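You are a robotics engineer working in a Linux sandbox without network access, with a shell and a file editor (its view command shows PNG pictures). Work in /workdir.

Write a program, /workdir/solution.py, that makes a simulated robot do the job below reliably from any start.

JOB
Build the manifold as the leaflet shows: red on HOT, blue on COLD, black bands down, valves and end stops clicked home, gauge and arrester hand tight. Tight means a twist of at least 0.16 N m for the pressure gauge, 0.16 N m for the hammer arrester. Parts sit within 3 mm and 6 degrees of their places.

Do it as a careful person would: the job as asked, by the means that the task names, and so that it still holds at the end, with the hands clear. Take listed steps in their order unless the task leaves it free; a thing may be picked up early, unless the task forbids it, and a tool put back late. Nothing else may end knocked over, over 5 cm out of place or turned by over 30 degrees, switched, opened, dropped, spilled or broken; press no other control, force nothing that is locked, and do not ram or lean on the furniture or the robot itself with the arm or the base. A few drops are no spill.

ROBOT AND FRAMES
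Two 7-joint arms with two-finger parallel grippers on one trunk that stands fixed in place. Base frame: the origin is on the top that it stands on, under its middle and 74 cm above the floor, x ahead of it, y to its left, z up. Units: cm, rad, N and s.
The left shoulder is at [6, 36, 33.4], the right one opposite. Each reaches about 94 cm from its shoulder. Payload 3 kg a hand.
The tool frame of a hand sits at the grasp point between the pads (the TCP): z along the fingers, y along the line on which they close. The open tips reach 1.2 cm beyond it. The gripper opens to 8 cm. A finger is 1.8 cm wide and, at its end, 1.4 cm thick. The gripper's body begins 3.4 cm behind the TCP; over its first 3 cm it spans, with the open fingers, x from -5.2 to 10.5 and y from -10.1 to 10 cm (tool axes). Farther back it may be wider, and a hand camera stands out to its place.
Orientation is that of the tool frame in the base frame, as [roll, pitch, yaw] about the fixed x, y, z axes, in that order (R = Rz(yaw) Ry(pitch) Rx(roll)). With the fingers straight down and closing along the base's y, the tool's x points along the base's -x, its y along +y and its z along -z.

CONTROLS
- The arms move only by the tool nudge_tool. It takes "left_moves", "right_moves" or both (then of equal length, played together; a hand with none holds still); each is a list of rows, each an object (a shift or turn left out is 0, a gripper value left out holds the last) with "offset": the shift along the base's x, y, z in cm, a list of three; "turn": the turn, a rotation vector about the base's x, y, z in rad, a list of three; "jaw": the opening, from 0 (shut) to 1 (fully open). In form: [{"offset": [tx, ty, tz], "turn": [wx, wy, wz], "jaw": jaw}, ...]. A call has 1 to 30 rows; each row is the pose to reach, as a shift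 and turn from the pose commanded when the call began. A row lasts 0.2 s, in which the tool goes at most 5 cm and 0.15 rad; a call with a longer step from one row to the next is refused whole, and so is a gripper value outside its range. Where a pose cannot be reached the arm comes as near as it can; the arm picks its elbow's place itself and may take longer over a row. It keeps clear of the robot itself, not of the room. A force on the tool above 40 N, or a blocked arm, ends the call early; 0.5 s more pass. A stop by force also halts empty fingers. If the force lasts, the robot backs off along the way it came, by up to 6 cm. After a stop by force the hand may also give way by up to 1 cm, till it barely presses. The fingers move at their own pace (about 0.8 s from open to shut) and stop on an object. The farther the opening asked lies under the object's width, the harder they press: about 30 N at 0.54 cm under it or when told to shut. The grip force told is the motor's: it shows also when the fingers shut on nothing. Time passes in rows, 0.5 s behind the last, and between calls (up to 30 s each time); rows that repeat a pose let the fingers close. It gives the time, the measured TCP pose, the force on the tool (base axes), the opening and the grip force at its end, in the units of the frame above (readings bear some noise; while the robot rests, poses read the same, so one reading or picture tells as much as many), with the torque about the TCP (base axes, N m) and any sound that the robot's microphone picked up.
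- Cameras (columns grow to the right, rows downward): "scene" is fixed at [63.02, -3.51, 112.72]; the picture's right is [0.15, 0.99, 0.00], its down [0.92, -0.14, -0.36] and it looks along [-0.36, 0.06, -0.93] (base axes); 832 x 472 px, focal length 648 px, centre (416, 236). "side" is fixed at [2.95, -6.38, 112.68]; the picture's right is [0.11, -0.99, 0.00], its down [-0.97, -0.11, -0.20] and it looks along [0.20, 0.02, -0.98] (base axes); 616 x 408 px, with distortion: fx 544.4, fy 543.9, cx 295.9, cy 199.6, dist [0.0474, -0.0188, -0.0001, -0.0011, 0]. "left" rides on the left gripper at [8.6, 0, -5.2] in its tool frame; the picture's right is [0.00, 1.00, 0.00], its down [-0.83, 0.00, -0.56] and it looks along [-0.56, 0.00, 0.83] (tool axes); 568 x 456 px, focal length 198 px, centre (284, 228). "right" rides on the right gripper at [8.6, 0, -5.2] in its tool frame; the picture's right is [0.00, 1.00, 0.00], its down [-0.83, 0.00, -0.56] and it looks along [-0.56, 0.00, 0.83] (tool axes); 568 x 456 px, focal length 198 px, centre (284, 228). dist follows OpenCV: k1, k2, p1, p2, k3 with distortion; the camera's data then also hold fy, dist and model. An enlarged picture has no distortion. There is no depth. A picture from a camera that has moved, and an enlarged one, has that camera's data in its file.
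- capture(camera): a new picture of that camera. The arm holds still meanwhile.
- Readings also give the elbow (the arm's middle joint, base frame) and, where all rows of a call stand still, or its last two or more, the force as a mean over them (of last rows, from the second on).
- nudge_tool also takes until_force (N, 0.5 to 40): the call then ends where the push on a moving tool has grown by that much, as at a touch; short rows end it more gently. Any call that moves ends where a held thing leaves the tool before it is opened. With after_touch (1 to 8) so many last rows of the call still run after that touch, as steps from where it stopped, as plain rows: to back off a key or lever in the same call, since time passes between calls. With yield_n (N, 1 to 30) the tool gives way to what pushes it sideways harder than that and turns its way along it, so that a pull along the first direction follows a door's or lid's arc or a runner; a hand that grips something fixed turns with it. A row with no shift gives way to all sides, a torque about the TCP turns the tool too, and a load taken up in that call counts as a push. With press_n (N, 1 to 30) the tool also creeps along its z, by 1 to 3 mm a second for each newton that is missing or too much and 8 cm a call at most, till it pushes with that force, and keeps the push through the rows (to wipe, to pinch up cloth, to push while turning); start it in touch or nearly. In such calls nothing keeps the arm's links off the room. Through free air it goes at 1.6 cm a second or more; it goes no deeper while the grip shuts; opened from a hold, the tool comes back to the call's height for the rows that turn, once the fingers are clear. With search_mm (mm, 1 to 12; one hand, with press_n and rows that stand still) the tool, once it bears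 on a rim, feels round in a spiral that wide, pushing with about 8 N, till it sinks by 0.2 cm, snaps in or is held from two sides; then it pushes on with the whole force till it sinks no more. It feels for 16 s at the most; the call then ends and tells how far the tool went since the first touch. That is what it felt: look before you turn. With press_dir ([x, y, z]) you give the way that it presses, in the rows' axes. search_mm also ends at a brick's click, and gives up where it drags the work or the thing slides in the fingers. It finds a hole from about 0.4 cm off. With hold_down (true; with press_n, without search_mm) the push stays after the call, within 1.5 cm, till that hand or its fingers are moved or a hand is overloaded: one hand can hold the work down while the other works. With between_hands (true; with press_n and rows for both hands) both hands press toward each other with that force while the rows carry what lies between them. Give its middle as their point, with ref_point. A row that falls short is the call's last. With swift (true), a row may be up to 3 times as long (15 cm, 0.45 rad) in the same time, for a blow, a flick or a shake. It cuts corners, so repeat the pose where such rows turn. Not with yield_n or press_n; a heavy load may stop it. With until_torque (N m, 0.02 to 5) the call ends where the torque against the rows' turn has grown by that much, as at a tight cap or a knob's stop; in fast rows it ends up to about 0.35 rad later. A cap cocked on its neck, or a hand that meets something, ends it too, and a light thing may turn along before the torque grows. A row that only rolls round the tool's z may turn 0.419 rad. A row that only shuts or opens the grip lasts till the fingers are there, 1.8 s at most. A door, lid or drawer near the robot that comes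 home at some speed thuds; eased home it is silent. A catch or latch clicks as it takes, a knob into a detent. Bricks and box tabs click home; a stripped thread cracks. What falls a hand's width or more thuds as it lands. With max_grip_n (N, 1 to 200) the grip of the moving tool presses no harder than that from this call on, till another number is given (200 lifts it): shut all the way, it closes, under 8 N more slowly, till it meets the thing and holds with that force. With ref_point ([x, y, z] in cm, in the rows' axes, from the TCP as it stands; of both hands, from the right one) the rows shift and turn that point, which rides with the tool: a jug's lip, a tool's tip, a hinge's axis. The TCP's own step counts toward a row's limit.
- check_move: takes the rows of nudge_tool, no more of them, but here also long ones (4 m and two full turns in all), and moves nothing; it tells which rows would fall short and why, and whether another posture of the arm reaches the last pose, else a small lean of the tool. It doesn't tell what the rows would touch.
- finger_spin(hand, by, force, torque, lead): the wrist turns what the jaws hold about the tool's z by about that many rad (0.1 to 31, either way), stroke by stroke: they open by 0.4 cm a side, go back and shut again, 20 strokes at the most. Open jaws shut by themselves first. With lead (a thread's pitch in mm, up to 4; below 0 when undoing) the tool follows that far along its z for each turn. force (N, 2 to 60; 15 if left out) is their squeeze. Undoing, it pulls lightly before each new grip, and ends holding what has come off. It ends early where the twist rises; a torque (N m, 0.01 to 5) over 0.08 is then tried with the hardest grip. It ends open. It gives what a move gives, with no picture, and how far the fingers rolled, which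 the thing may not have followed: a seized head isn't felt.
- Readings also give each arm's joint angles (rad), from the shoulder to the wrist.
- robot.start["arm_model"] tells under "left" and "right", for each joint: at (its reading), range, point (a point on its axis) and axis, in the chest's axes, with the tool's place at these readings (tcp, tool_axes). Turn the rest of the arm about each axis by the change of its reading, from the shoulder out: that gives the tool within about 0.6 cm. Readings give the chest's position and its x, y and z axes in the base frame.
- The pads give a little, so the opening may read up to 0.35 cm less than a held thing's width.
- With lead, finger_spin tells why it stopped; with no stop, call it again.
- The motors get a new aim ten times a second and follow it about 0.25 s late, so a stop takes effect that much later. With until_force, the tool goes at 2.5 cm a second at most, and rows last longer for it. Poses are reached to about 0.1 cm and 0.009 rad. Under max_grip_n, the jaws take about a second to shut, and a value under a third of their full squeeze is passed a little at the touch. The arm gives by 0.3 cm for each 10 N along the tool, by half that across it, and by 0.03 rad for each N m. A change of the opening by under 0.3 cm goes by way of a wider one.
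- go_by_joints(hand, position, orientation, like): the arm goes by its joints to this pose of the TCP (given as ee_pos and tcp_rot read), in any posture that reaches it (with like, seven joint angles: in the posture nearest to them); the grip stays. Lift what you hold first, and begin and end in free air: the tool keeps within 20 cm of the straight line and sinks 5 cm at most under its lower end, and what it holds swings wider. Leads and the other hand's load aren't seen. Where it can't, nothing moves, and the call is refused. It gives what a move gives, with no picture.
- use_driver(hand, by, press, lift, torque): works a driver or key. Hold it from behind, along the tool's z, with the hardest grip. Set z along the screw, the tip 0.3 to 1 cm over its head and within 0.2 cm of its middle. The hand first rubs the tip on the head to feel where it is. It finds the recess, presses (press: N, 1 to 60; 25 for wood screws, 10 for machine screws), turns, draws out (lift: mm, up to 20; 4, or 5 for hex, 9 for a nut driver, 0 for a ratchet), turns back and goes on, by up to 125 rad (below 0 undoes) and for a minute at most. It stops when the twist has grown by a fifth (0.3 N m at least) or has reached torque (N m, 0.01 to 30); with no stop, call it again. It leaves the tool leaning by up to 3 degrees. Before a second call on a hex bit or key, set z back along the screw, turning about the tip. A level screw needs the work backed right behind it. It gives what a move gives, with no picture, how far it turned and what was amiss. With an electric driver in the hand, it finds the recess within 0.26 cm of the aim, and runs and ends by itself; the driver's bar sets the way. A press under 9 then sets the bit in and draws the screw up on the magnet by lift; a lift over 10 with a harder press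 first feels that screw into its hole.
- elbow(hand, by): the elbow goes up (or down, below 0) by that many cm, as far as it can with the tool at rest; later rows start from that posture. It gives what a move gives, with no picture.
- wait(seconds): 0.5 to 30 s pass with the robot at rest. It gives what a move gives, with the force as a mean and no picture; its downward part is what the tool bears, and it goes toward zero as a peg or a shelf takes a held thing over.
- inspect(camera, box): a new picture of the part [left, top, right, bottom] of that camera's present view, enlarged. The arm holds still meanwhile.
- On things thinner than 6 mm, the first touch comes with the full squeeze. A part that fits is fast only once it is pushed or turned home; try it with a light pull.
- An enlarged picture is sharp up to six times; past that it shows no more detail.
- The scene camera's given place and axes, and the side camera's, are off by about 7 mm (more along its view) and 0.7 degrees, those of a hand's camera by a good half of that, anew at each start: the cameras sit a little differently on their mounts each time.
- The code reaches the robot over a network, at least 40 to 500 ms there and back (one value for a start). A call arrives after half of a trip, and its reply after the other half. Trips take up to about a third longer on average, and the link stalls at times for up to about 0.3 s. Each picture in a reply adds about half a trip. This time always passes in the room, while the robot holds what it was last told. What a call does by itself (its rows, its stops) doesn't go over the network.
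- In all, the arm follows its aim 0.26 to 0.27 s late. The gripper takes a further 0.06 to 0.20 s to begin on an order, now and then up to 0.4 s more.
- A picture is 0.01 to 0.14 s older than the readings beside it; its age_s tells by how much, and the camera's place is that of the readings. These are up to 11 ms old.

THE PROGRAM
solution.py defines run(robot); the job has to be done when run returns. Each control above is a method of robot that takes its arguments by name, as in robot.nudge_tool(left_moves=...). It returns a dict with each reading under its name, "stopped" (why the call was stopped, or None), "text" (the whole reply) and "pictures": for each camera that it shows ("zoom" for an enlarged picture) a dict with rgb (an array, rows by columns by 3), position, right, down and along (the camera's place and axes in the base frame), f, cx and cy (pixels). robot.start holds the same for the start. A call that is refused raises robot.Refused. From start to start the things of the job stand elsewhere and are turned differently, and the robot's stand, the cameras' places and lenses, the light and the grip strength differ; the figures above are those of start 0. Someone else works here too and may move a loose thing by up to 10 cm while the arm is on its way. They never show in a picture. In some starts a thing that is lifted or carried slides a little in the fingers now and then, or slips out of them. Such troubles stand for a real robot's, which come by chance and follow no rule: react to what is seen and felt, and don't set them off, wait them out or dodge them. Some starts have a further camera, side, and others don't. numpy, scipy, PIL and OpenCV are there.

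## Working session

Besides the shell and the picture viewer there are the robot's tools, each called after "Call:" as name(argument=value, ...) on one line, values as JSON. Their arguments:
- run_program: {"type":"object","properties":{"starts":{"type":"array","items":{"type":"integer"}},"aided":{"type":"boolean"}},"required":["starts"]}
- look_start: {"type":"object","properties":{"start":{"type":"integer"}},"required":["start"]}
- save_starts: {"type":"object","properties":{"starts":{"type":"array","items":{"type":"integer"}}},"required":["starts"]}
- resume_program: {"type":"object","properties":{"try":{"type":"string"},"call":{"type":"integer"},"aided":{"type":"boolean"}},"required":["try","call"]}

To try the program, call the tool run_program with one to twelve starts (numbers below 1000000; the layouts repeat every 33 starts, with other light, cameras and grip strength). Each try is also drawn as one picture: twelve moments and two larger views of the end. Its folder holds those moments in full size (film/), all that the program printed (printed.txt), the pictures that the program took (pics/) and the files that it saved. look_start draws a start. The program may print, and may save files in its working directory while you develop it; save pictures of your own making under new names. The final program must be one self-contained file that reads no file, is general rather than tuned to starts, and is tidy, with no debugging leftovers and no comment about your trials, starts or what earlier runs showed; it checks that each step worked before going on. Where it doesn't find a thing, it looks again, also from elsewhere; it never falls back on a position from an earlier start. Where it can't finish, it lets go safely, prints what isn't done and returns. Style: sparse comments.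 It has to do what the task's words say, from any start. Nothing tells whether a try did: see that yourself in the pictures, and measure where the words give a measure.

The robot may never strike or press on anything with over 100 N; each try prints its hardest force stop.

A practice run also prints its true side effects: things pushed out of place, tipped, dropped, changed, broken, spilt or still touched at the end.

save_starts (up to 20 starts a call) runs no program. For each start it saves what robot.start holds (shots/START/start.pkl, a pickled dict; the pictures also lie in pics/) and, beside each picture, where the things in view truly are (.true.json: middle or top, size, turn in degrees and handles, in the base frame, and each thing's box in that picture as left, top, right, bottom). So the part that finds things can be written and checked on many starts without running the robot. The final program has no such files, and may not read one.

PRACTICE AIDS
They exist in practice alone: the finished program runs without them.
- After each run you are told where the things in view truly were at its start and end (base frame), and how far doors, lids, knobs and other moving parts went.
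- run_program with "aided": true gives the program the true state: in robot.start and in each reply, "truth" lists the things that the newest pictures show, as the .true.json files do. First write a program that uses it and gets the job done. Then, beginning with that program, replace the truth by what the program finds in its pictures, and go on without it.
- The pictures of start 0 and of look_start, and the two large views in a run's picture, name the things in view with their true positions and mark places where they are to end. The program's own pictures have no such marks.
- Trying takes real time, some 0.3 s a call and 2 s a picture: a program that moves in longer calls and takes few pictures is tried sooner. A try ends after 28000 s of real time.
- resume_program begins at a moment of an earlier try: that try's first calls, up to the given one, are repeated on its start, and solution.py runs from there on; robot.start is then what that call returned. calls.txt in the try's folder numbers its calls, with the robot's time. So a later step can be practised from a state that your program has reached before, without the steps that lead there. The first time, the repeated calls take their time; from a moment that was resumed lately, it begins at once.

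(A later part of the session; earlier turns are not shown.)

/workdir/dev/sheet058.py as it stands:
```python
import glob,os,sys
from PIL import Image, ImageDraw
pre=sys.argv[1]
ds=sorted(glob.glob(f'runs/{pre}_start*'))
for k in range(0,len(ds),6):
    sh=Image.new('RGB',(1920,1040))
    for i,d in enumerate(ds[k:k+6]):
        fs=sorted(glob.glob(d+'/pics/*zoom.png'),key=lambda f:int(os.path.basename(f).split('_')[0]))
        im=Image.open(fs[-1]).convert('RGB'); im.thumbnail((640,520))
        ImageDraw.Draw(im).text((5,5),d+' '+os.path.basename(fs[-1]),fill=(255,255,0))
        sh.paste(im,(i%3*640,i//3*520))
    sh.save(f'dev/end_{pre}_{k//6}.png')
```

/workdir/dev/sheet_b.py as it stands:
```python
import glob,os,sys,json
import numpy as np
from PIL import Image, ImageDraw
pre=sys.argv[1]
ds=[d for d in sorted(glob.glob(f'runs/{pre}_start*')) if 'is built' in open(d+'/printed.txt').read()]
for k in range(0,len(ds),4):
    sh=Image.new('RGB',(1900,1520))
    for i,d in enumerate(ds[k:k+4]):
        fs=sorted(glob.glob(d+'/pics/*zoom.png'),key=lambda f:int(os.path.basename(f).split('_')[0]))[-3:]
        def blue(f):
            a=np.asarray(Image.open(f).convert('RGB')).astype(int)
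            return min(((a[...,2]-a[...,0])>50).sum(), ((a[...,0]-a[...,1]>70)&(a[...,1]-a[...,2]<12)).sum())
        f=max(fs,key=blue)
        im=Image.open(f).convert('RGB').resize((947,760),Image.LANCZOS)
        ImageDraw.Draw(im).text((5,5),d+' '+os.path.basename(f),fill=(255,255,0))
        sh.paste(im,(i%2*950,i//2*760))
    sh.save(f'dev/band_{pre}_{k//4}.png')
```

Call:
run_program(starts=[1320,1323,1325,1332,1333,1334,1338,1341,1342,1343,1344,1348], aided=false)

```text
start 1320: the program ran to its end; ended at 1963 s after 1169 calls; force stops 1, the hardest at 40 N; side effects: none; picture: runs/060_start1320/film.png
truly, at the start (base frame, cm): red riser pipe middle [45.0, -34.5, 4.8], turned -90.0 degrees; blue riser pipe middle [45.0, -27.5, 4.8], turned -90.0 degrees; blue riser pipe middle [45.0, -20.5, 4.8], turned -90.0 degrees; red riser pipe middle [37.5, -34.5, 4.8], turned -90.0 degrees; blue riser pipe middle [37.5, -27.5, 4.8], turned -90.0 degrees; red riser pipe middle [37.5, -20.5, 4.8], turned -90.0 degrees; red stop valve middle [23.5, 39.0, 3.9], turned -90.0 degrees; blue stop valve middle [23.5, 32.0, 3.9], turned -90.0 degrees; blue stop valve middle [23.5, 25.0, 3.9], turned -90.0 degrees; red stop valve middle [31.0, 39.0, 3.9], turned -90.0 degrees; blue stop valve middle [31.0, 32.0, 3.9], turned -90.0 degrees; red stop valve middle [31.0, 25.0, 3.9], turned -90.0 degrees; push-fit end stop middle [21.1, -21.1, 2.2], turned 85.0 degrees; push-fit end stop middle [22.5, -27.5, 2.2], turned -90.0 degrees; push-fit end stop middle [17.3, -36.8, 2.2], turned 126.0 degrees; push-fit end stop middle [28.9, -19.0, 2.2], turned 105.0 degrees
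truly, at the end (base frame, cm): red riser pipe middle [37.2, 5.5, 15.7], turned -36.0 degrees; blue riser pipe middle [27.7, -1.6, 15.8], turned -31.0 degrees; blue riser pipe middle [27.8, 5.4, 15.8], turned -52.0 degrees; red riser pipe middle [37.2, -8.5, 15.8], turned -46.0 degrees; blue riser pipe middle [27.7, -8.5, 15.7], turned -57.0 degrees; red riser pipe middle [37.3, -1.5, 15.8], turned -68.0 degrees; red stop valve middle [36.7, -8.4, 10.7], turned -92.0 degrees; blue stop valve middle [27.2, -8.5, 10.7], turned -90.0 degrees; blue stop valve middle [27.1, -1.5, 10.7], turned -92.0 degrees; red stop valve middle [36.7, -1.5, 10.7], turned -90.0 degrees; blue stop valve middle [27.1, 5.5, 10.7], turned -90.0 degrees; red stop valve middle [36.7, 5.5, 10.7], turned -90.0 degrees; push-fit end stop middle [27.7, -1.6, 19.1], turned 119.0 degrees; push-fit end stop middle [27.8, 5.4, 19.1], turned -24.0 degrees; push-fit end stop middle [27.7, -8.5, 19.1], turned 91.0 degrees; push-fit end stop middle [37.2, -8.5, 19.1], turned 134.0 degrees
The manifold is built.

start 1323: the program ran to its end; ended at 2011 s after 1241 calls; force stops 0; side effects: none; picture: runs/060_start1323/film.png
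truly, at the start (base frame, cm): red riser pipe middle [50.0, -34.5, 4.8], turned -90.0 degrees; blue riser pipe middle [50.0, -27.5, 4.8], turned -90.0 degrees; blue riser pipe middle [50.0, -20.5, 4.8], turned -90.0 degrees; red riser pipe middle [42.5, -34.5, 4.8], turned -90.0 degrees; blue riser pipe middle [42.5, -27.5, 4.8], turned -90.0 degrees; red riser pipe middle [42.5, -20.5, 4.8], turned -90.0 degrees; red stop valve middle [26.9, 38.6, 3.9], turned 176.0 degrees; blue stop valve middle [28.5, 32.0, 3.9], turned -90.0 degrees; blue stop valve middle [28.5, 25.0, 3.9], turned -90.0 degrees; red stop valve middle [36.0, 39.0, 3.9], turned -90.0 degrees; blue stop valve middle [36.0, 32.0, 3.9], turned -90.0 degrees; red stop valve middle [38.5, 25.9, 3.9], turned 89.0 degrees; push-fit end stop middle [27.5, -20.5, 2.2], turned -90.0 degrees; push-fit end stop middle [22.0, -22.7, 2.2], turned 89.0 degrees; push-fit end stop middle [19.6, -32.4, 1.2], turned -88.0 degrees; push-fit end stop middle [34.0, -20.5, 2.2], turned -90.0 degrees
truly, at the end (base frame, cm): red riser pipe middle [42.3, 5.6, 15.7], turned -42.0 degrees; blue riser pipe middle [32.8, -8.5, 15.8], turned -61.0 degrees; blue riser pipe middle [32.7, 5.5, 15.8], turned -52.0 degrees; red riser pipe middle [42.3, -1.4, 15.8], turned -47.0 degrees; blue riser pipe middle [32.7, -1.4, 15.7], turned -52.0 degrees; red riser pipe middle [42.3, -8.4, 15.7], turned -77.0 degrees; red stop valve middle [41.8, -8.4, 10.7], turned -91.0 degrees; blue stop valve middle [32.2, -8.4, 10.7], turned -91.0 degrees; blue stop valve middle [32.1, -1.4, 10.7], turned -91.0 degrees; red stop valve middle [41.7, -1.4, 10.7], turned -90.0 degrees; blue stop valve middle [32.1, 5.6, 10.7], turned -91.0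 degrees; red stop valve middle [41.7, 5.6, 10.7], turned -91.0 degrees; push-fit end stop middle [42.3, -8.4, 19.1], turned -50.0 degrees; push-fit end stop middle [32.7, -1.5, 19.1], turned -142.0 degrees; push-fit end stop middle [32.8, -8.5, 19.1], turned -52.0 degrees; push-fit end stop middle [42.3, 5.6, 19.1], turned -72.0 degrees
The manifold is built.

start 1325: the program ran to its end; ended at 2047 s after 1141 calls; force stops 0; side effects: none; picture: runs/060_start1325/film.png
truly, at the start (base frame, cm): red riser pipe middle [45.0, -34.5, 4.8], turned -90.0 degrees; blue riser pipe middle [45.0, -27.5, 4.8], turned -90.0 degrees; blue riser pipe middle [45.0, -20.5, 4.8], turned -90.0 degrees; red riser pipe middle [37.5, -34.5, 4.8], turned -90.0 degrees; blue riser pipe middle [37.5, -27.5, 4.8], turned -90.0 degrees; red riser pipe middle [37.5, -20.5, 4.8], turned -90.0 degrees; red stop valve middle [23.5, 39.0, 3.9], turned -90.0 degrees; blue stop valve middle [23.5, 32.0, 3.9], turned -90.0 degrees; blue stop valve middle [23.5, 25.0, 3.9], turned -90.0 degrees; red stop valve middle [31.0, 39.0, 3.9], turned -90.0 degrees; blue stop valve middle [31.0, 32.0, 3.9], turned -90.0 degrees; red stop valve middle [30.9, 26.3, 3.9], turned 30.0 degrees; push-fit end stop middle [11.2, -21.4, 1.3], turned -123.0 degrees; push-fit end stop middle [23.6, -28.2, 2.2], turned 39.0 degrees; push-fit end stop middle [25.0, -40.2, 2.2], turned 103.0 degrees; push-fit end stop middle [29.0, -20.5, 2.2], turned -90.0 degrees
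truly, at the end (base frame, cm): red riser pipe middle [37.3, -1.4, 15.8], turned -45.0 degrees; blue riser pipe middle [27.7, -1.4, 15.7], turned -46.0 degrees; blue riser pipe middle [27.6, 5.5, 15.9], turned -48.0 degrees; red riser pipe middle [37.3, -8.4, 15.8], turned -50.0 degrees; blue riser pipe middle [27.8, -8.3, 15.8], turned -57.0 degrees; red riser pipe middle [37.2, 5.6, 15.8], turned -63.0 degrees; red stop valve middle [36.8, -8.3, 10.7], turned -91.0 degrees; blue stop valve middle [27.2, -8.4, 10.7], turned -90.0 degrees; blue stop valve middle [27.1, -1.4, 10.7], turned -90.0 degrees; red stop valve middle [36.7, 5.7, 10.7], turned -91.0 degrees; blue stop valve middle [27.1, 5.6, 10.8], turned -90.0 degrees; red stop valve middle [36.8, -1.3, 10.7], turned -88.0 degrees; push-fit end stop middle [27.8, -8.3, 19.1], turned -149.0 degrees; push-fit end stop middle [27.6, -1.4, 19.1], turned 63.0 degrees; push-fit end stop middle [37.3, -1.4, 19.1], turned -119.0 degrees; push-fit end stop middle [37.2, 5.6, 19.2], turned -76.0 degrees
The manifold is built.

start 1332: the program ran to its end; ended at 1815 s after 1228 calls; force stops 0; side effects: none; picture: runs/060_start1332/film.png
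truly, at the start (base frame, cm): red riser pipe middle [50.0, -39.5, 4.8], turned -90.0 degrees; blue riser pipe middle [50.0, -32.5, 4.8], turned -90.0 degrees; blue riser pipe middle [50.0, -25.5, 4.8], turned -90.0 degrees; red riser pipe middle [42.5, -39.5, 4.8], turned -90.0 degrees; blue riser pipe middle [42.5, -32.5, 4.8], turned -90.0 degrees; red riser pipe middle [42.5, -25.5, 4.8], turned -90.0 degrees; red stop valve middle [25.3, 33.5, 3.9], turned 4.0 degrees; blue stop valve middle [28.3, 26.1, 3.9], turned 82.0 degrees; blue stop valve middle [28.5, 20.0, 3.9], turned -90.0 degrees; red stop valve middle [36.0, 34.0, 3.9], turned -90.0 degrees; blue stop valve middle [35.2, 25.9, 3.9], turned -51.0 degrees; red stop valve middle [37.9, 18.8, 3.9], turned 139.0 degrees; push-fit end stop middle [27.5, -25.5, 2.2], turned -90.0 degrees; push-fit end stop middle [27.5, -32.5, 2.2], turned -90.0 degrees; push-fit end stop middle [17.1, -43.0, 1.3], turned -72.0 degrees; push-fit end stop middle [35.1, -22.5, 2.2], turned 21.0 degrees
truly, at the end (base frame, cm): red riser pipe middle [42.2, -13.3, 15.7], turned -53.0 degrees; blue riser pipe middle [32.6, -6.4, 15.8], turned -42.0 degrees; blue riser pipe middle [32.5, 0.7, 15.7], turned -52.0 degrees; red riser pipe middle [42.2, -6.2, 15.9], turned -47.0 degrees; blue riser pipe middle [32.5, -13.2, 15.7], turned -55.0 degrees; red riser pipe middle [42.2, 0.6, 15.8], turned -60.0 degrees; red stop valve middle [41.6, -13.2, 10.7], turned -91.0 degrees; blue stop valve middle [32.0, -13.3, 10.7], turned -89.0 degrees; blue stop valve middle [32.1, -6.2, 10.7], turned -93.0 degrees; red stop valve middle [41.6, 0.7, 10.7], turned -88.0 degrees; blue stop valve middle [32.0, 0.8, 10.7], turned -92.0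 degrees; red stop valve middle [41.6, -6.3, 10.8], turned -88.0 degrees; push-fit end stop middle [32.6, -6.4, 19.1], turned -27.0 degrees; push-fit end stop middle [32.5, 0.7, 19.1], turned -36.0 degrees; push-fit end stop middle [32.5, -13.2, 19.1], turned -108.0 degrees; push-fit end stop middle [42.2, -6.2, 19.2], turned 5.0 degrees
The manifold is built.

start 1333: the program ran to its end; ended at 2001 s after 1318 calls; force stops 1, the hardest at 40 N; side effects: none; picture: runs/060_start1333/film.png
truly, at the start (base frame, cm): red riser pipe middle [45.0, -34.5, 4.8], turned -90.0 degrees; blue riser pipe middle [45.0, -27.5, 4.8], turned -90.0 degrees; blue riser pipe middle [45.0, -20.5, 4.8], turned -90.0 degrees; red riser pipe middle [37.5, -34.5, 4.8], turned -90.0 degrees; blue riser pipe middle [37.5, -27.5, 4.8], turned -90.0 degrees; red riser pipe middle [37.5, -20.5, 4.8], turned -90.0 degrees; red stop valve middle [23.5, 39.0, 3.9], turned -90.0 degrees; blue stop valve middle [23.5, 32.0, 3.9], turned -90.0 degrees; blue stop valve middle [23.5, 25.0, 3.9], turned -90.0 degrees; red stop valve middle [36.1, 38.0, 3.9], turned 113.0 degrees; blue stop valve middle [31.0, 32.0, 3.9], turned -90.0 degrees; red stop valve middle [31.3, 25.5, 3.9], turned -19.0 degrees; push-fit end stop middle [19.9, -19.0, 2.2], turned -157.0 degrees; push-fit end stop middle [19.1, -25.5, 2.2], turned 102.0 degrees; push-fit end stop middle [17.0, -37.0, 2.2], turned -48.0 degrees; push-fit end stop middle [29.0, -20.5, 2.2], turned -90.0 degrees
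truly, at the end (base frame, cm): red riser pipe middle [37.2, 5.6, 15.7], turned -36.0 degrees; blue riser pipe middle [27.7, -1.4, 15.8], turned -41.0 degrees; blue riser pipe middle [27.6, 5.5, 15.9], turned -47.0 degrees; red riser pipe middle [37.4, -8.4, 15.9], turned -46.0 degrees; blue riser pipe middle [27.7, -8.5, 15.8], turned -57.0 degrees; red riser pipe middle [37.2, -1.4, 15.7], turned -72.0 degrees; red stop valve middle [36.8, -8.4, 10.8], turned -90.0 degrees; blue stop valve middle [27.2, -8.4, 10.7], turned -89.0 degrees; blue stop valve middle [27.1, -1.4, 10.7], turned -90.0 degrees; red stop valve middle [36.7, 5.6, 10.7], turned -90.0 degrees; blue stop valve middle [27.1, 5.6, 10.8], turned -91.0 degrees; red stop valve middle [36.7, -1.4, 10.7], turned -91.0 degrees; push-fit end stop middle [27.7, -1.4, 19.1], turned 112.0 degrees; push-fit end stop middle [27.5, 5.5, 19.2], turned 130.0 degrees; push-fit end stop middle [27.7, -8.5, 19.1], turned -30.0 degrees; push-fit end stop middle [37.2, -1.4, 19.1], turned -81.0 degrees
gauge on COLD: the gauge slipped out of the fingers
end stop 3 on COLD: the end stop slipped out of the fingers
The manifold is built.

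start 1334: the program ran to its end; ended at 1817 s after 1137 calls; force stops 0; side effects: none; picture: runs/060_start1334/film.png
truly, at the start (base frame, cm): red riser pipe middle [50.0, -34.5, 4.8], turned -90.0 degrees; blue riser pipe middle [50.0, -27.5, 4.8], turned -90.0 degrees; blue riser pipe middle [50.0, -20.5, 4.8], turned -90.0 degrees; red riser pipe middle [42.5, -34.5, 4.8], turned -90.0 degrees; blue riser pipe middle [42.5, -27.5, 4.8], turned -90.0 degrees; red riser pipe middle [42.5, -20.5, 4.8], turned -90.0 degrees; red stop valve middle [28.5, 39.0, 3.9], turned -90.0 degrees; blue stop valve middle [30.3, 44.6, 3.9], turned 113.0 degrees; blue stop valve middle [28.5, 25.0, 3.9], turned -90.0 degrees; red stop valve middle [38.8, 37.0, 3.9], turned -93.0 degrees; blue stop valve middle [36.0, 32.0, 3.9], turned -90.0 degrees; red stop valve middle [36.0, 25.0, 3.9], turned -90.0 degrees; push-fit end stop middle [16.0, -13.6, 1.3], turned -5.0 degrees; push-fit end stop middle [22.0, -27.3, 2.2], turned 95.0 degrees; push-fit end stop middle [23.6, -36.8, 2.2], turned 151.0 degrees; push-fit end stop middle [54.4, -5.1, 2.2], turned 156.0 degrees
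truly, at the end (base frame, cm): red riser pipe middle [42.2, 5.7, 15.7], turned -41.0 degrees; blue riser pipe middle [32.7, -8.5, 15.8], turned -41.0 degrees; blue riser pipe middle [32.6, 5.5, 15.8], turned -52.0 degrees; red riser pipe middle [42.3, -1.4, 15.8], turned -45.0 degrees; blue riser pipe middle [32.7, -1.4, 15.8], turned -51.0 degrees; red riser pipe middle [42.4, -8.4, 15.8], turned -78.0 degrees; red stop valve middle [41.8, -8.3, 10.7], turned -90.0 degrees; blue stop valve middle [32.2, -8.4, 10.7], turned -91.0 degrees; blue stop valve middle [32.1, -1.4, 10.7], turned -90.0 degrees; red stop valve middle [41.7, 5.7, 10.7], turned -91.0 degrees; blue stop valve middle [32.1, 5.6, 10.8], turned -91.0 degrees; red stop valve middle [41.7, -1.3, 10.7], turned -91.0 degrees; push-fit end stop middle [32.6, 5.5, 19.2], turned 14.0 degrees; push-fit end stop middle [32.8, -1.4, 19.1], turned -160.0 degrees; push-fit end stop middle [32.7, -8.5, 19.1], turned 165.0 degrees; push-fit end stop middle [42.2, 5.7, 19.1], turned -71.0 degrees
The manifold is built.

start 1338: the program ran to its end; ended at 2177 s after 1410 calls; force stops 0; side effects: none; picture: runs/060_start1338/film.png
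truly, at the start (base frame, cm): red riser pipe middle [45.0, -34.5, 4.8], turned -90.0 degrees; blue riser pipe middle [45.0, -27.5, 4.8], turned -90.0 degrees; blue riser pipe middle [45.0, -20.5, 4.8], turned -90.0 degrees; red riser pipe middle [37.5, -34.5, 4.8], turned -90.0 degrees; blue riser pipe middle [37.5, -27.5, 4.8], turned -90.0 degrees; red riser pipe middle [37.5, -20.5, 4.8], turned -90.0 degrees; red stop valve middle [23.5, 39.0, 3.9], turned -90.0 degrees; blue stop valve middle [23.5, 32.0, 3.9], turned -90.0 degrees; blue stop valve middle [23.5, 25.0, 3.9], turned -90.0 degrees; red stop valve middle [31.0, 39.0, 3.9], turned -90.0 degrees; blue stop valve middle [31.0, 32.0, 3.9], turned -90.0 degrees; red stop valve middle [31.0, 25.0, 3.9], turned -90.0 degrees; push-fit end stop middle [14.3, -21.6, 1.2], turned -87.0 degrees; push-fit end stop middle [22.5, -33.5, 2.2], turned 73.0 degrees; push-fit end stop middle [26.1, -41.2, 2.2], turned -40.0 degrees; push-fit end stop middle [49.6, -6.0, 2.2], turned -90.0 degrees
truly, at the end (base frame, cm): red riser pipe middle [37.0, 5.7, 15.7], turned -39.0 degrees; blue riser pipe middle [27.6, -1.5, 15.7], turned -40.0 degrees; blue riser pipe middle [27.5, 5.6, 15.8], turned -46.0 degrees; red riser pipe middle [37.3, -8.3, 15.8], turned -46.0 degrees; blue riser pipe middle [27.7, -8.3, 15.8], turned -60.0 degrees; red riser pipe middle [37.1, -1.3, 15.7], turned -70.0 degrees; red stop valve middle [36.7, -8.3, 10.7], turned -90.0 degrees; blue stop valve middle [27.1, -8.4, 10.7], turned -90.0 degrees; blue stop valve middle [27.0, -1.4, 10.7], turned -91.0 degrees; red stop valve middle [36.6, -1.3, 10.7], turned -92.0 degrees; blue stop valve middle [27.0, 5.6, 10.7], turned -90.0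 degrees; red stop valve middle [36.6, 5.7, 10.7], turned -89.0 degrees; push-fit end stop middle [27.8, -8.2, 19.1], turned -62.0 degrees; push-fit end stop middle [27.5, 5.6, 19.1], turned 118.0 degrees; push-fit end stop middle [27.6, -1.5, 19.1], turned 79.0 degrees; push-fit end stop middle [37.0, 5.7, 19.1], turned 163.0 degrees
end stop 1 on COLD: the end stop slipped out of the fingers
end stop 1 on COLD: the end stop is not where it was
end stop 2 on COLD: the end stop slipped out of the fingers
The manifold is built.

start 1341: the program ran to its end; ended at 2072 s after 1119 calls; force stops 0; side effects: none; picture: runs/060_start1341/film.png
truly, at the start (base frame, cm): red riser pipe middle [50.0, -39.5, 4.8], turned -90.0 degrees; blue riser pipe middle [50.0, -32.5, 4.8], turned -90.0 degrees; blue riser pipe middle [50.0, -25.5, 4.8], turned -90.0 degrees; red riser pipe middle [42.5, -39.5, 4.8], turned -90.0 degrees; blue riser pipe middle [42.5, -32.5, 4.8], turned -90.0 degrees; red riser pipe middle [42.5, -25.5, 4.8], turned -90.0 degrees; red stop valve middle [28.5, 34.0, 3.9], turned -90.0 degrees; blue stop valve middle [28.5, 27.0, 3.9], turned -90.0 degrees; blue stop valve middle [29.2, 16.9, 3.9], turned -23.0 degrees; red stop valve middle [37.8, 34.7, 3.9], turned -125.0 degrees; blue stop valve middle [36.0, 27.0, 3.9], turned -90.0 degrees; red stop valve middle [36.0, 20.0, 3.9], turned -90.0 degrees; push-fit end stop middle [25.8, -21.9, 2.2], turned 142.0 degrees; push-fit end stop middle [23.4, -29.8, 2.2], turned 176.0 degrees; push-fit end stop middle [17.2, -37.2, 1.3], turned 36.0 degrees; push-fit end stop middle [31.3, -21.9, 2.2], turned 102.0 degrees
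truly, at the end (base frame, cm): red riser pipe middle [42.2, 0.5, 15.8], turned -42.0 degrees; blue riser pipe middle [32.6, -6.5, 15.8], turned -45.0 degrees; blue riser pipe middle [32.7, -13.5, 15.7], turned -66.0 degrees; red riser pipe middle [42.2, -6.5, 15.8], turned -47.0 degrees; blue riser pipe middle [32.6, 0.5, 15.8], turned -40.0 degrees; red riser pipe middle [42.2, -13.4, 15.7], turned -71.0 degrees; red stop valve middle [41.7, -13.4, 10.7], turned -90.0 degrees; blue stop valve middle [32.1, -13.5, 10.7], turned -89.0 degrees; blue stop valve middle [32.1, -6.4, 10.7], turned -91.0 degrees; red stop valve middle [41.7, -6.4, 10.7], turned -91.0 degrees; blue stop valve middle [32.1, 0.6, 10.7], turned -90.0 degrees; red stop valve middle [41.7, 0.6, 10.7], turned -89.0 degrees; push-fit end stop middle [32.6, -6.6, 19.1], turned -155.0 degrees; push-fit end stop middle [42.2, -13.4, 19.1], turned 151.0 degrees; push-fit end stop middle [32.6, -13.6, 19.1], turned 55.0 degrees; push-fit end stop middle [32.6, 0.5, 19.2], turned -90.0 degrees
The manifold is built.

start 1342: the program ran to its end; ended at 1992 s after 1295 calls; force stops 0; side effects: none; picture: runs/060_start1342/film.png
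truly, at the start (base frame, cm): red riser pipe middle [45.0, -34.5, 4.8], turned -90.0 degrees; blue riser pipe middle [45.0, -27.5, 4.8], turned -90.0 degrees; blue riser pipe middle [45.0, -20.5, 4.8], turned -90.0 degrees; red riser pipe middle [37.5, -34.5, 4.8], turned -90.0 degrees; blue riser pipe middle [37.5, -27.5, 4.8], turned -90.0 degrees; red riser pipe middle [37.5, -20.5, 4.8], turned -90.0 degrees; red stop valve middle [23.5, 39.0, 3.9], turned -90.0 degrees; blue stop valve middle [25.3, 33.7, 3.9], turned -86.0 degrees; blue stop valve middle [24.9, 24.4, 3.9], turned -58.0 degrees; red stop valve middle [36.7, 38.1, 3.9], turned 40.0 degrees; blue stop valve middle [31.0, 32.0, 3.9], turned -90.0 degrees; red stop valve middle [31.0, 25.0, 3.9], turned -90.0 degrees; push-fit end stop middle [13.5, -17.0, 1.1], turned -86.0 degrees; push-fit end stop middle [17.2, -28.1, 2.2], turned -151.0 degrees; push-fit end stop middle [24.4, -39.5, 2.2], turned -41.0 degrees; push-fit end stop middle [48.9, -13.2, 2.2], turned -39.0 degrees
truly, at the end (base frame, cm): red riser pipe middle [37.2, 5.5, 15.7], turned -34.0 degrees; blue riser pipe middle [27.6, 5.5, 15.9], turned -42.0 degrees; blue riser pipe middle [27.7, -1.5, 15.8], turned -54.0 degrees; red riser pipe middle [37.2, -8.3, 15.8], turned -52.0 degrees; blue riser pipe middle [27.7, -8.5, 15.8], turned -57.0 degrees; red riser pipe middle [37.3, -1.5, 15.8], turned -67.0 degrees; red stop valve middle [36.7, -8.4, 10.7], turned -90.0 degrees; blue stop valve middle [27.1, -1.4, 10.7], turned -92.0 degrees; blue stop valve middle [27.1, -8.4, 10.7], turned -91.0 degrees; red stop valve middle [36.7, 5.6, 10.7], turned -92.0 degrees; blue stop valve middle [27.1, 5.6, 10.8], turned -91.0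 degrees; red stop valve middle [36.7, -1.5, 10.7], turned -89.0 degrees; push-fit end stop middle [27.7, -8.5, 19.2], turned -130.0 degrees; push-fit end stop middle [27.7, -1.5, 19.1], turned -97.0 degrees; push-fit end stop middle [27.6, 5.5, 19.2], turned 42.0 degrees; push-fit end stop middle [37.1, -8.3, 19.2], turned 48.0 degrees
end stop 1 on HOT: the end stop is not where it was
The manifold is built.

start 1343: the program ran to its end; ended at 2002 s after 1224 calls; force stops 0; side effects: none; picture: runs/060_start1343/film.png
truly, at the start (base frame, cm): red riser pipe middle [50.0, -39.5, 4.8], turned -90.0 degrees; blue riser pipe middle [50.0, -32.5, 4.8], turned -90.0 degrees; blue riser pipe middle [50.0, -25.5, 4.8], turned -90.0 degrees; red riser pipe middle [42.5, -39.5, 4.8], turned -90.0 degrees; blue riser pipe middle [42.5, -32.5, 4.8], turned -90.0 degrees; red riser pipe middle [42.5, -25.5, 4.8], turned -90.0 degrees; red stop valve middle [27.6, 34.5, 3.9], turned 107.0 degrees; blue stop valve middle [26.2, 24.7, 3.9], turned 33.0 degrees; blue stop valve middle [28.2, 17.9, 3.9], turned 121.0 degrees; red stop valve middle [37.3, 36.0, 3.9], turned -154.0 degrees; blue stop valve middle [39.3, 27.9, 3.9], turned -82.0 degrees; red stop valve middle [36.0, 20.0, 3.9], turned -90.0 degrees; push-fit end stop middle [14.9, -22.6, 1.3], turned 100.0 degrees; push-fit end stop middle [29.3, -33.1, 2.2], turned 105.0 degrees; push-fit end stop middle [16.8, -35.8, 1.3], turned -54.0 degrees; push-fit end stop middle [36.0, -26.7, 2.2], turned -69.0 degrees
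truly, at the end (base frame, cm): red riser pipe middle [42.4, -13.4, 15.9], turned -52.0 degrees; blue riser pipe middle [32.7, 0.5, 15.8], turned -41.0 degrees; blue riser pipe middle [32.8, -13.5, 15.8], turned -67.0 degrees; red riser pipe middle [42.4, -6.4, 15.8], turned -48.0 degrees; blue riser pipe middle [32.6, -6.5, 15.7], turned -46.0 degrees; red riser pipe middle [42.3, 0.6, 15.7], turned -62.0 degrees; red stop valve middle [41.8, -13.4, 10.8], turned -89.0 degrees; blue stop valve middle [32.2, -6.4, 10.7], turned -89.0 degrees; blue stop valve middle [32.2, -13.4, 10.7], turned -90.0 degrees; red stop valve middle [41.8, -6.4, 10.7], turned -91.0 degrees; blue stop valve middle [32.2, 0.6, 10.7], turned -90.0 degrees; red stop valve middle [41.8, 0.6, 10.7], turned -91.0 degrees; push-fit end stop middle [32.6, -6.5, 19.1], turned 73.0 degrees; push-fit end stop middle [42.4, -13.4, 19.2], turned 162.0 degrees; push-fit end stop middle [32.8, -13.4, 19.1], turned -19.0 degrees; push-fit end stop middle [42.3, 0.6, 19.1], turned -36.0 degrees
The manifold is built.

start 1344: the program ran to its end; ended at 2029 s after 1346 calls; force stops 0; side effects: none; picture: runs/060_start1344/film.png
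truly, at the start (base frame, cm): red riser pipe middle [45.0, -34.5, 4.8], turned -90.0 degrees; blue riser pipe middle [45.0, -27.5, 4.8], turned -90.0 degrees; blue riser pipe middle [45.0, -20.5, 4.8], turned -90.0 degrees; red riser pipe middle [37.5, -34.5, 4.8], turned -90.0 degrees; blue riser pipe middle [37.5, -27.5, 4.8], turned -90.0 degrees; red riser pipe middle [37.5, -20.5, 4.8], turned -90.0 degrees; red stop valve middle [23.5, 39.0, 3.9], turned -90.0 degrees; blue stop valve middle [23.5, 32.0, 3.9], turned -90.0 degrees; blue stop valve middle [23.5, 25.0, 3.9], turned -90.0 degrees; red stop valve middle [31.0, 39.0, 3.9], turned -90.0 degrees; blue stop valve middle [31.0, 32.0, 3.9], turned -90.0 degrees; red stop valve middle [31.7, 26.6, 3.9], turned 107.0 degrees; push-fit end stop middle [21.2, -22.3, 2.2], turned 83.0 degrees; push-fit end stop middle [14.2, -22.9, 1.2], turned -91.0 degrees; push-fit end stop middle [25.5, -39.6, 2.2], turned 24.0 degrees; push-fit end stop middle [30.7, -21.4, 2.2], turned -141.0 degrees
truly, at the end (base frame, cm): red riser pipe middle [37.2, -1.4, 15.8], turned -41.0 degrees; blue riser pipe middle [27.6, 5.6, 15.8], turned -36.0 degrees; blue riser pipe middle [27.7, -1.5, 15.8], turned -52.0 degrees; red riser pipe middle [37.2, -8.4, 15.7], turned -50.0 degrees; blue riser pipe middle [27.7, -8.5, 15.8], turned -58.0 degrees; red riser pipe middle [37.2, 5.7, 15.8], turned -62.0 degrees; red stop valve middle [36.8, -8.4, 10.7], turned -90.0 degrees; blue stop valve middle [27.2, -8.4, 10.7], turned -90.0 degrees; blue stop valve middle [27.1, -1.4, 10.7], turned -90.0 degrees; red stop valve middle [36.7, 5.6, 10.7], turned -90.0 degrees; blue stop valve middle [27.1, 5.6, 10.7], turned -90.0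 degrees; red stop valve middle [36.7, -1.4, 10.7], turned -90.0 degrees; push-fit end stop middle [27.7, -1.5, 19.2], turned 152.0 degrees; push-fit end stop middle [27.8, -8.5, 19.1], turned -147.0 degrees; push-fit end stop middle [27.6, 5.6, 19.2], turned 87.0 degrees; push-fit end stop middle [37.2, -1.4, 19.2], turned -127.0 degrees
arrester on HOT: the arrester slipped out of the fingers
end stop 3 on COLD: the fingers missed the end stop
The manifold is built.

start 1348: the program ran to its end; ended at 1904 s after 1282 calls; force stops 0; side effects: none; picture: runs/060_start1348/film.png
truly, at the start (base frame, cm): red riser pipe middle [50.0, -34.5, 4.8], turned -90.0 degrees; blue riser pipe middle [50.0, -27.5, 4.8], turned -90.0 degrees; blue riser pipe middle [50.0, -20.5, 4.8], turned -90.0 degrees; red riser pipe middle [42.5, -34.5, 4.8], turned -90.0 degrees; blue riser pipe middle [42.5, -27.5, 4.8], turned -90.0 degrees; red riser pipe middle [42.5, -20.5, 4.8], turned -90.0 degrees; red stop valve middle [28.5, 39.0, 3.9], turned -90.0 degrees; blue stop valve middle [28.5, 32.0, 3.9], turned -90.0 degrees; blue stop valve middle [28.5, 25.0, 3.9], turned -90.0 degrees; red stop valve middle [38.4, 39.8, 3.9], turned 50.0 degrees; blue stop valve middle [36.0, 32.0, 3.9], turned -90.0 degrees; red stop valve middle [36.0, 25.0, 3.9], turned -90.0 degrees; push-fit end stop middle [27.5, -20.5, 2.2], turned -90.0 degrees; push-fit end stop middle [25.0, -28.6, 2.2], turned -2.0 degrees; push-fit end stop middle [18.7, -32.6, 1.1], turned 91.0 degrees; push-fit end stop middle [31.8, -18.2, 2.2], turned 72.0 degrees
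truly, at the end (base frame, cm): red riser pipe middle [42.3, 5.5, 15.8], turned -41.0 degrees; blue riser pipe middle [32.7, 5.6, 15.8], turned -41.0 degrees; blue riser pipe middle [32.7, -1.5, 15.7], turned -58.0 degrees; red riser pipe middle [42.3, -1.5, 15.7], turned -46.0 degrees; blue riser pipe middle [32.7, -8.6, 15.8], turned -56.0 degrees; red riser pipe middle [42.3, -8.6, 15.8], turned -77.0 degrees; red stop valve middle [41.8, -8.5, 10.7], turned -91.0 degrees; blue stop valve middle [32.2, -8.5, 10.7], turned -92.0 degrees; blue stop valve middle [32.2, -1.5, 10.7], turned -89.0 degrees; red stop valve middle [41.8, -1.5, 10.7], turned -91.0 degrees; blue stop valve middle [32.2, 5.5, 10.7], turned -92.0 degrees; red stop valve middle [41.8, 5.5, 10.7], turned -90.0 degrees; push-fit end stop middle [42.3, -1.5, 19.1], turned -52.0 degrees; push-fit end stop middle [32.7, -1.5, 19.1], turned 86.0 degrees; push-fit end stop middle [32.7, -8.6, 19.2], turned -86.0 degrees; push-fit end stop middle [32.7, 5.6, 19.1], turned 95.0 degrees
end stop 3 on COLD: the hand did not get to the end stop
end stop 3 on COLD: the end stop slipped out of the fingers
The manifold is built.
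```

```bash
cd /workdir; python3 dev/sheet058.py 060; python3 dev/sheet_b.py 060; for s in 1320 1333; do echo $s; head -3 runs/060_start$s/calls.txt | cut -c1-200; grep -n -i "stop" runs/060_start$s/calls.txt | sed 's/[0-9.]\+/N/g' | cut -c1-150 | sort | uniq -c | sort -n | head -8; done; cmp solution.py runs/060_start1320/solution.py && echo same
```

```text
1320
1 0.2 s check_move
2 4.8 s nudge_tool
3 6.9 s nudge_tool
1333
1 0.1 s check_move
2 3.5 s nudge_tool
3 4.8 s nudge_tool
same
```

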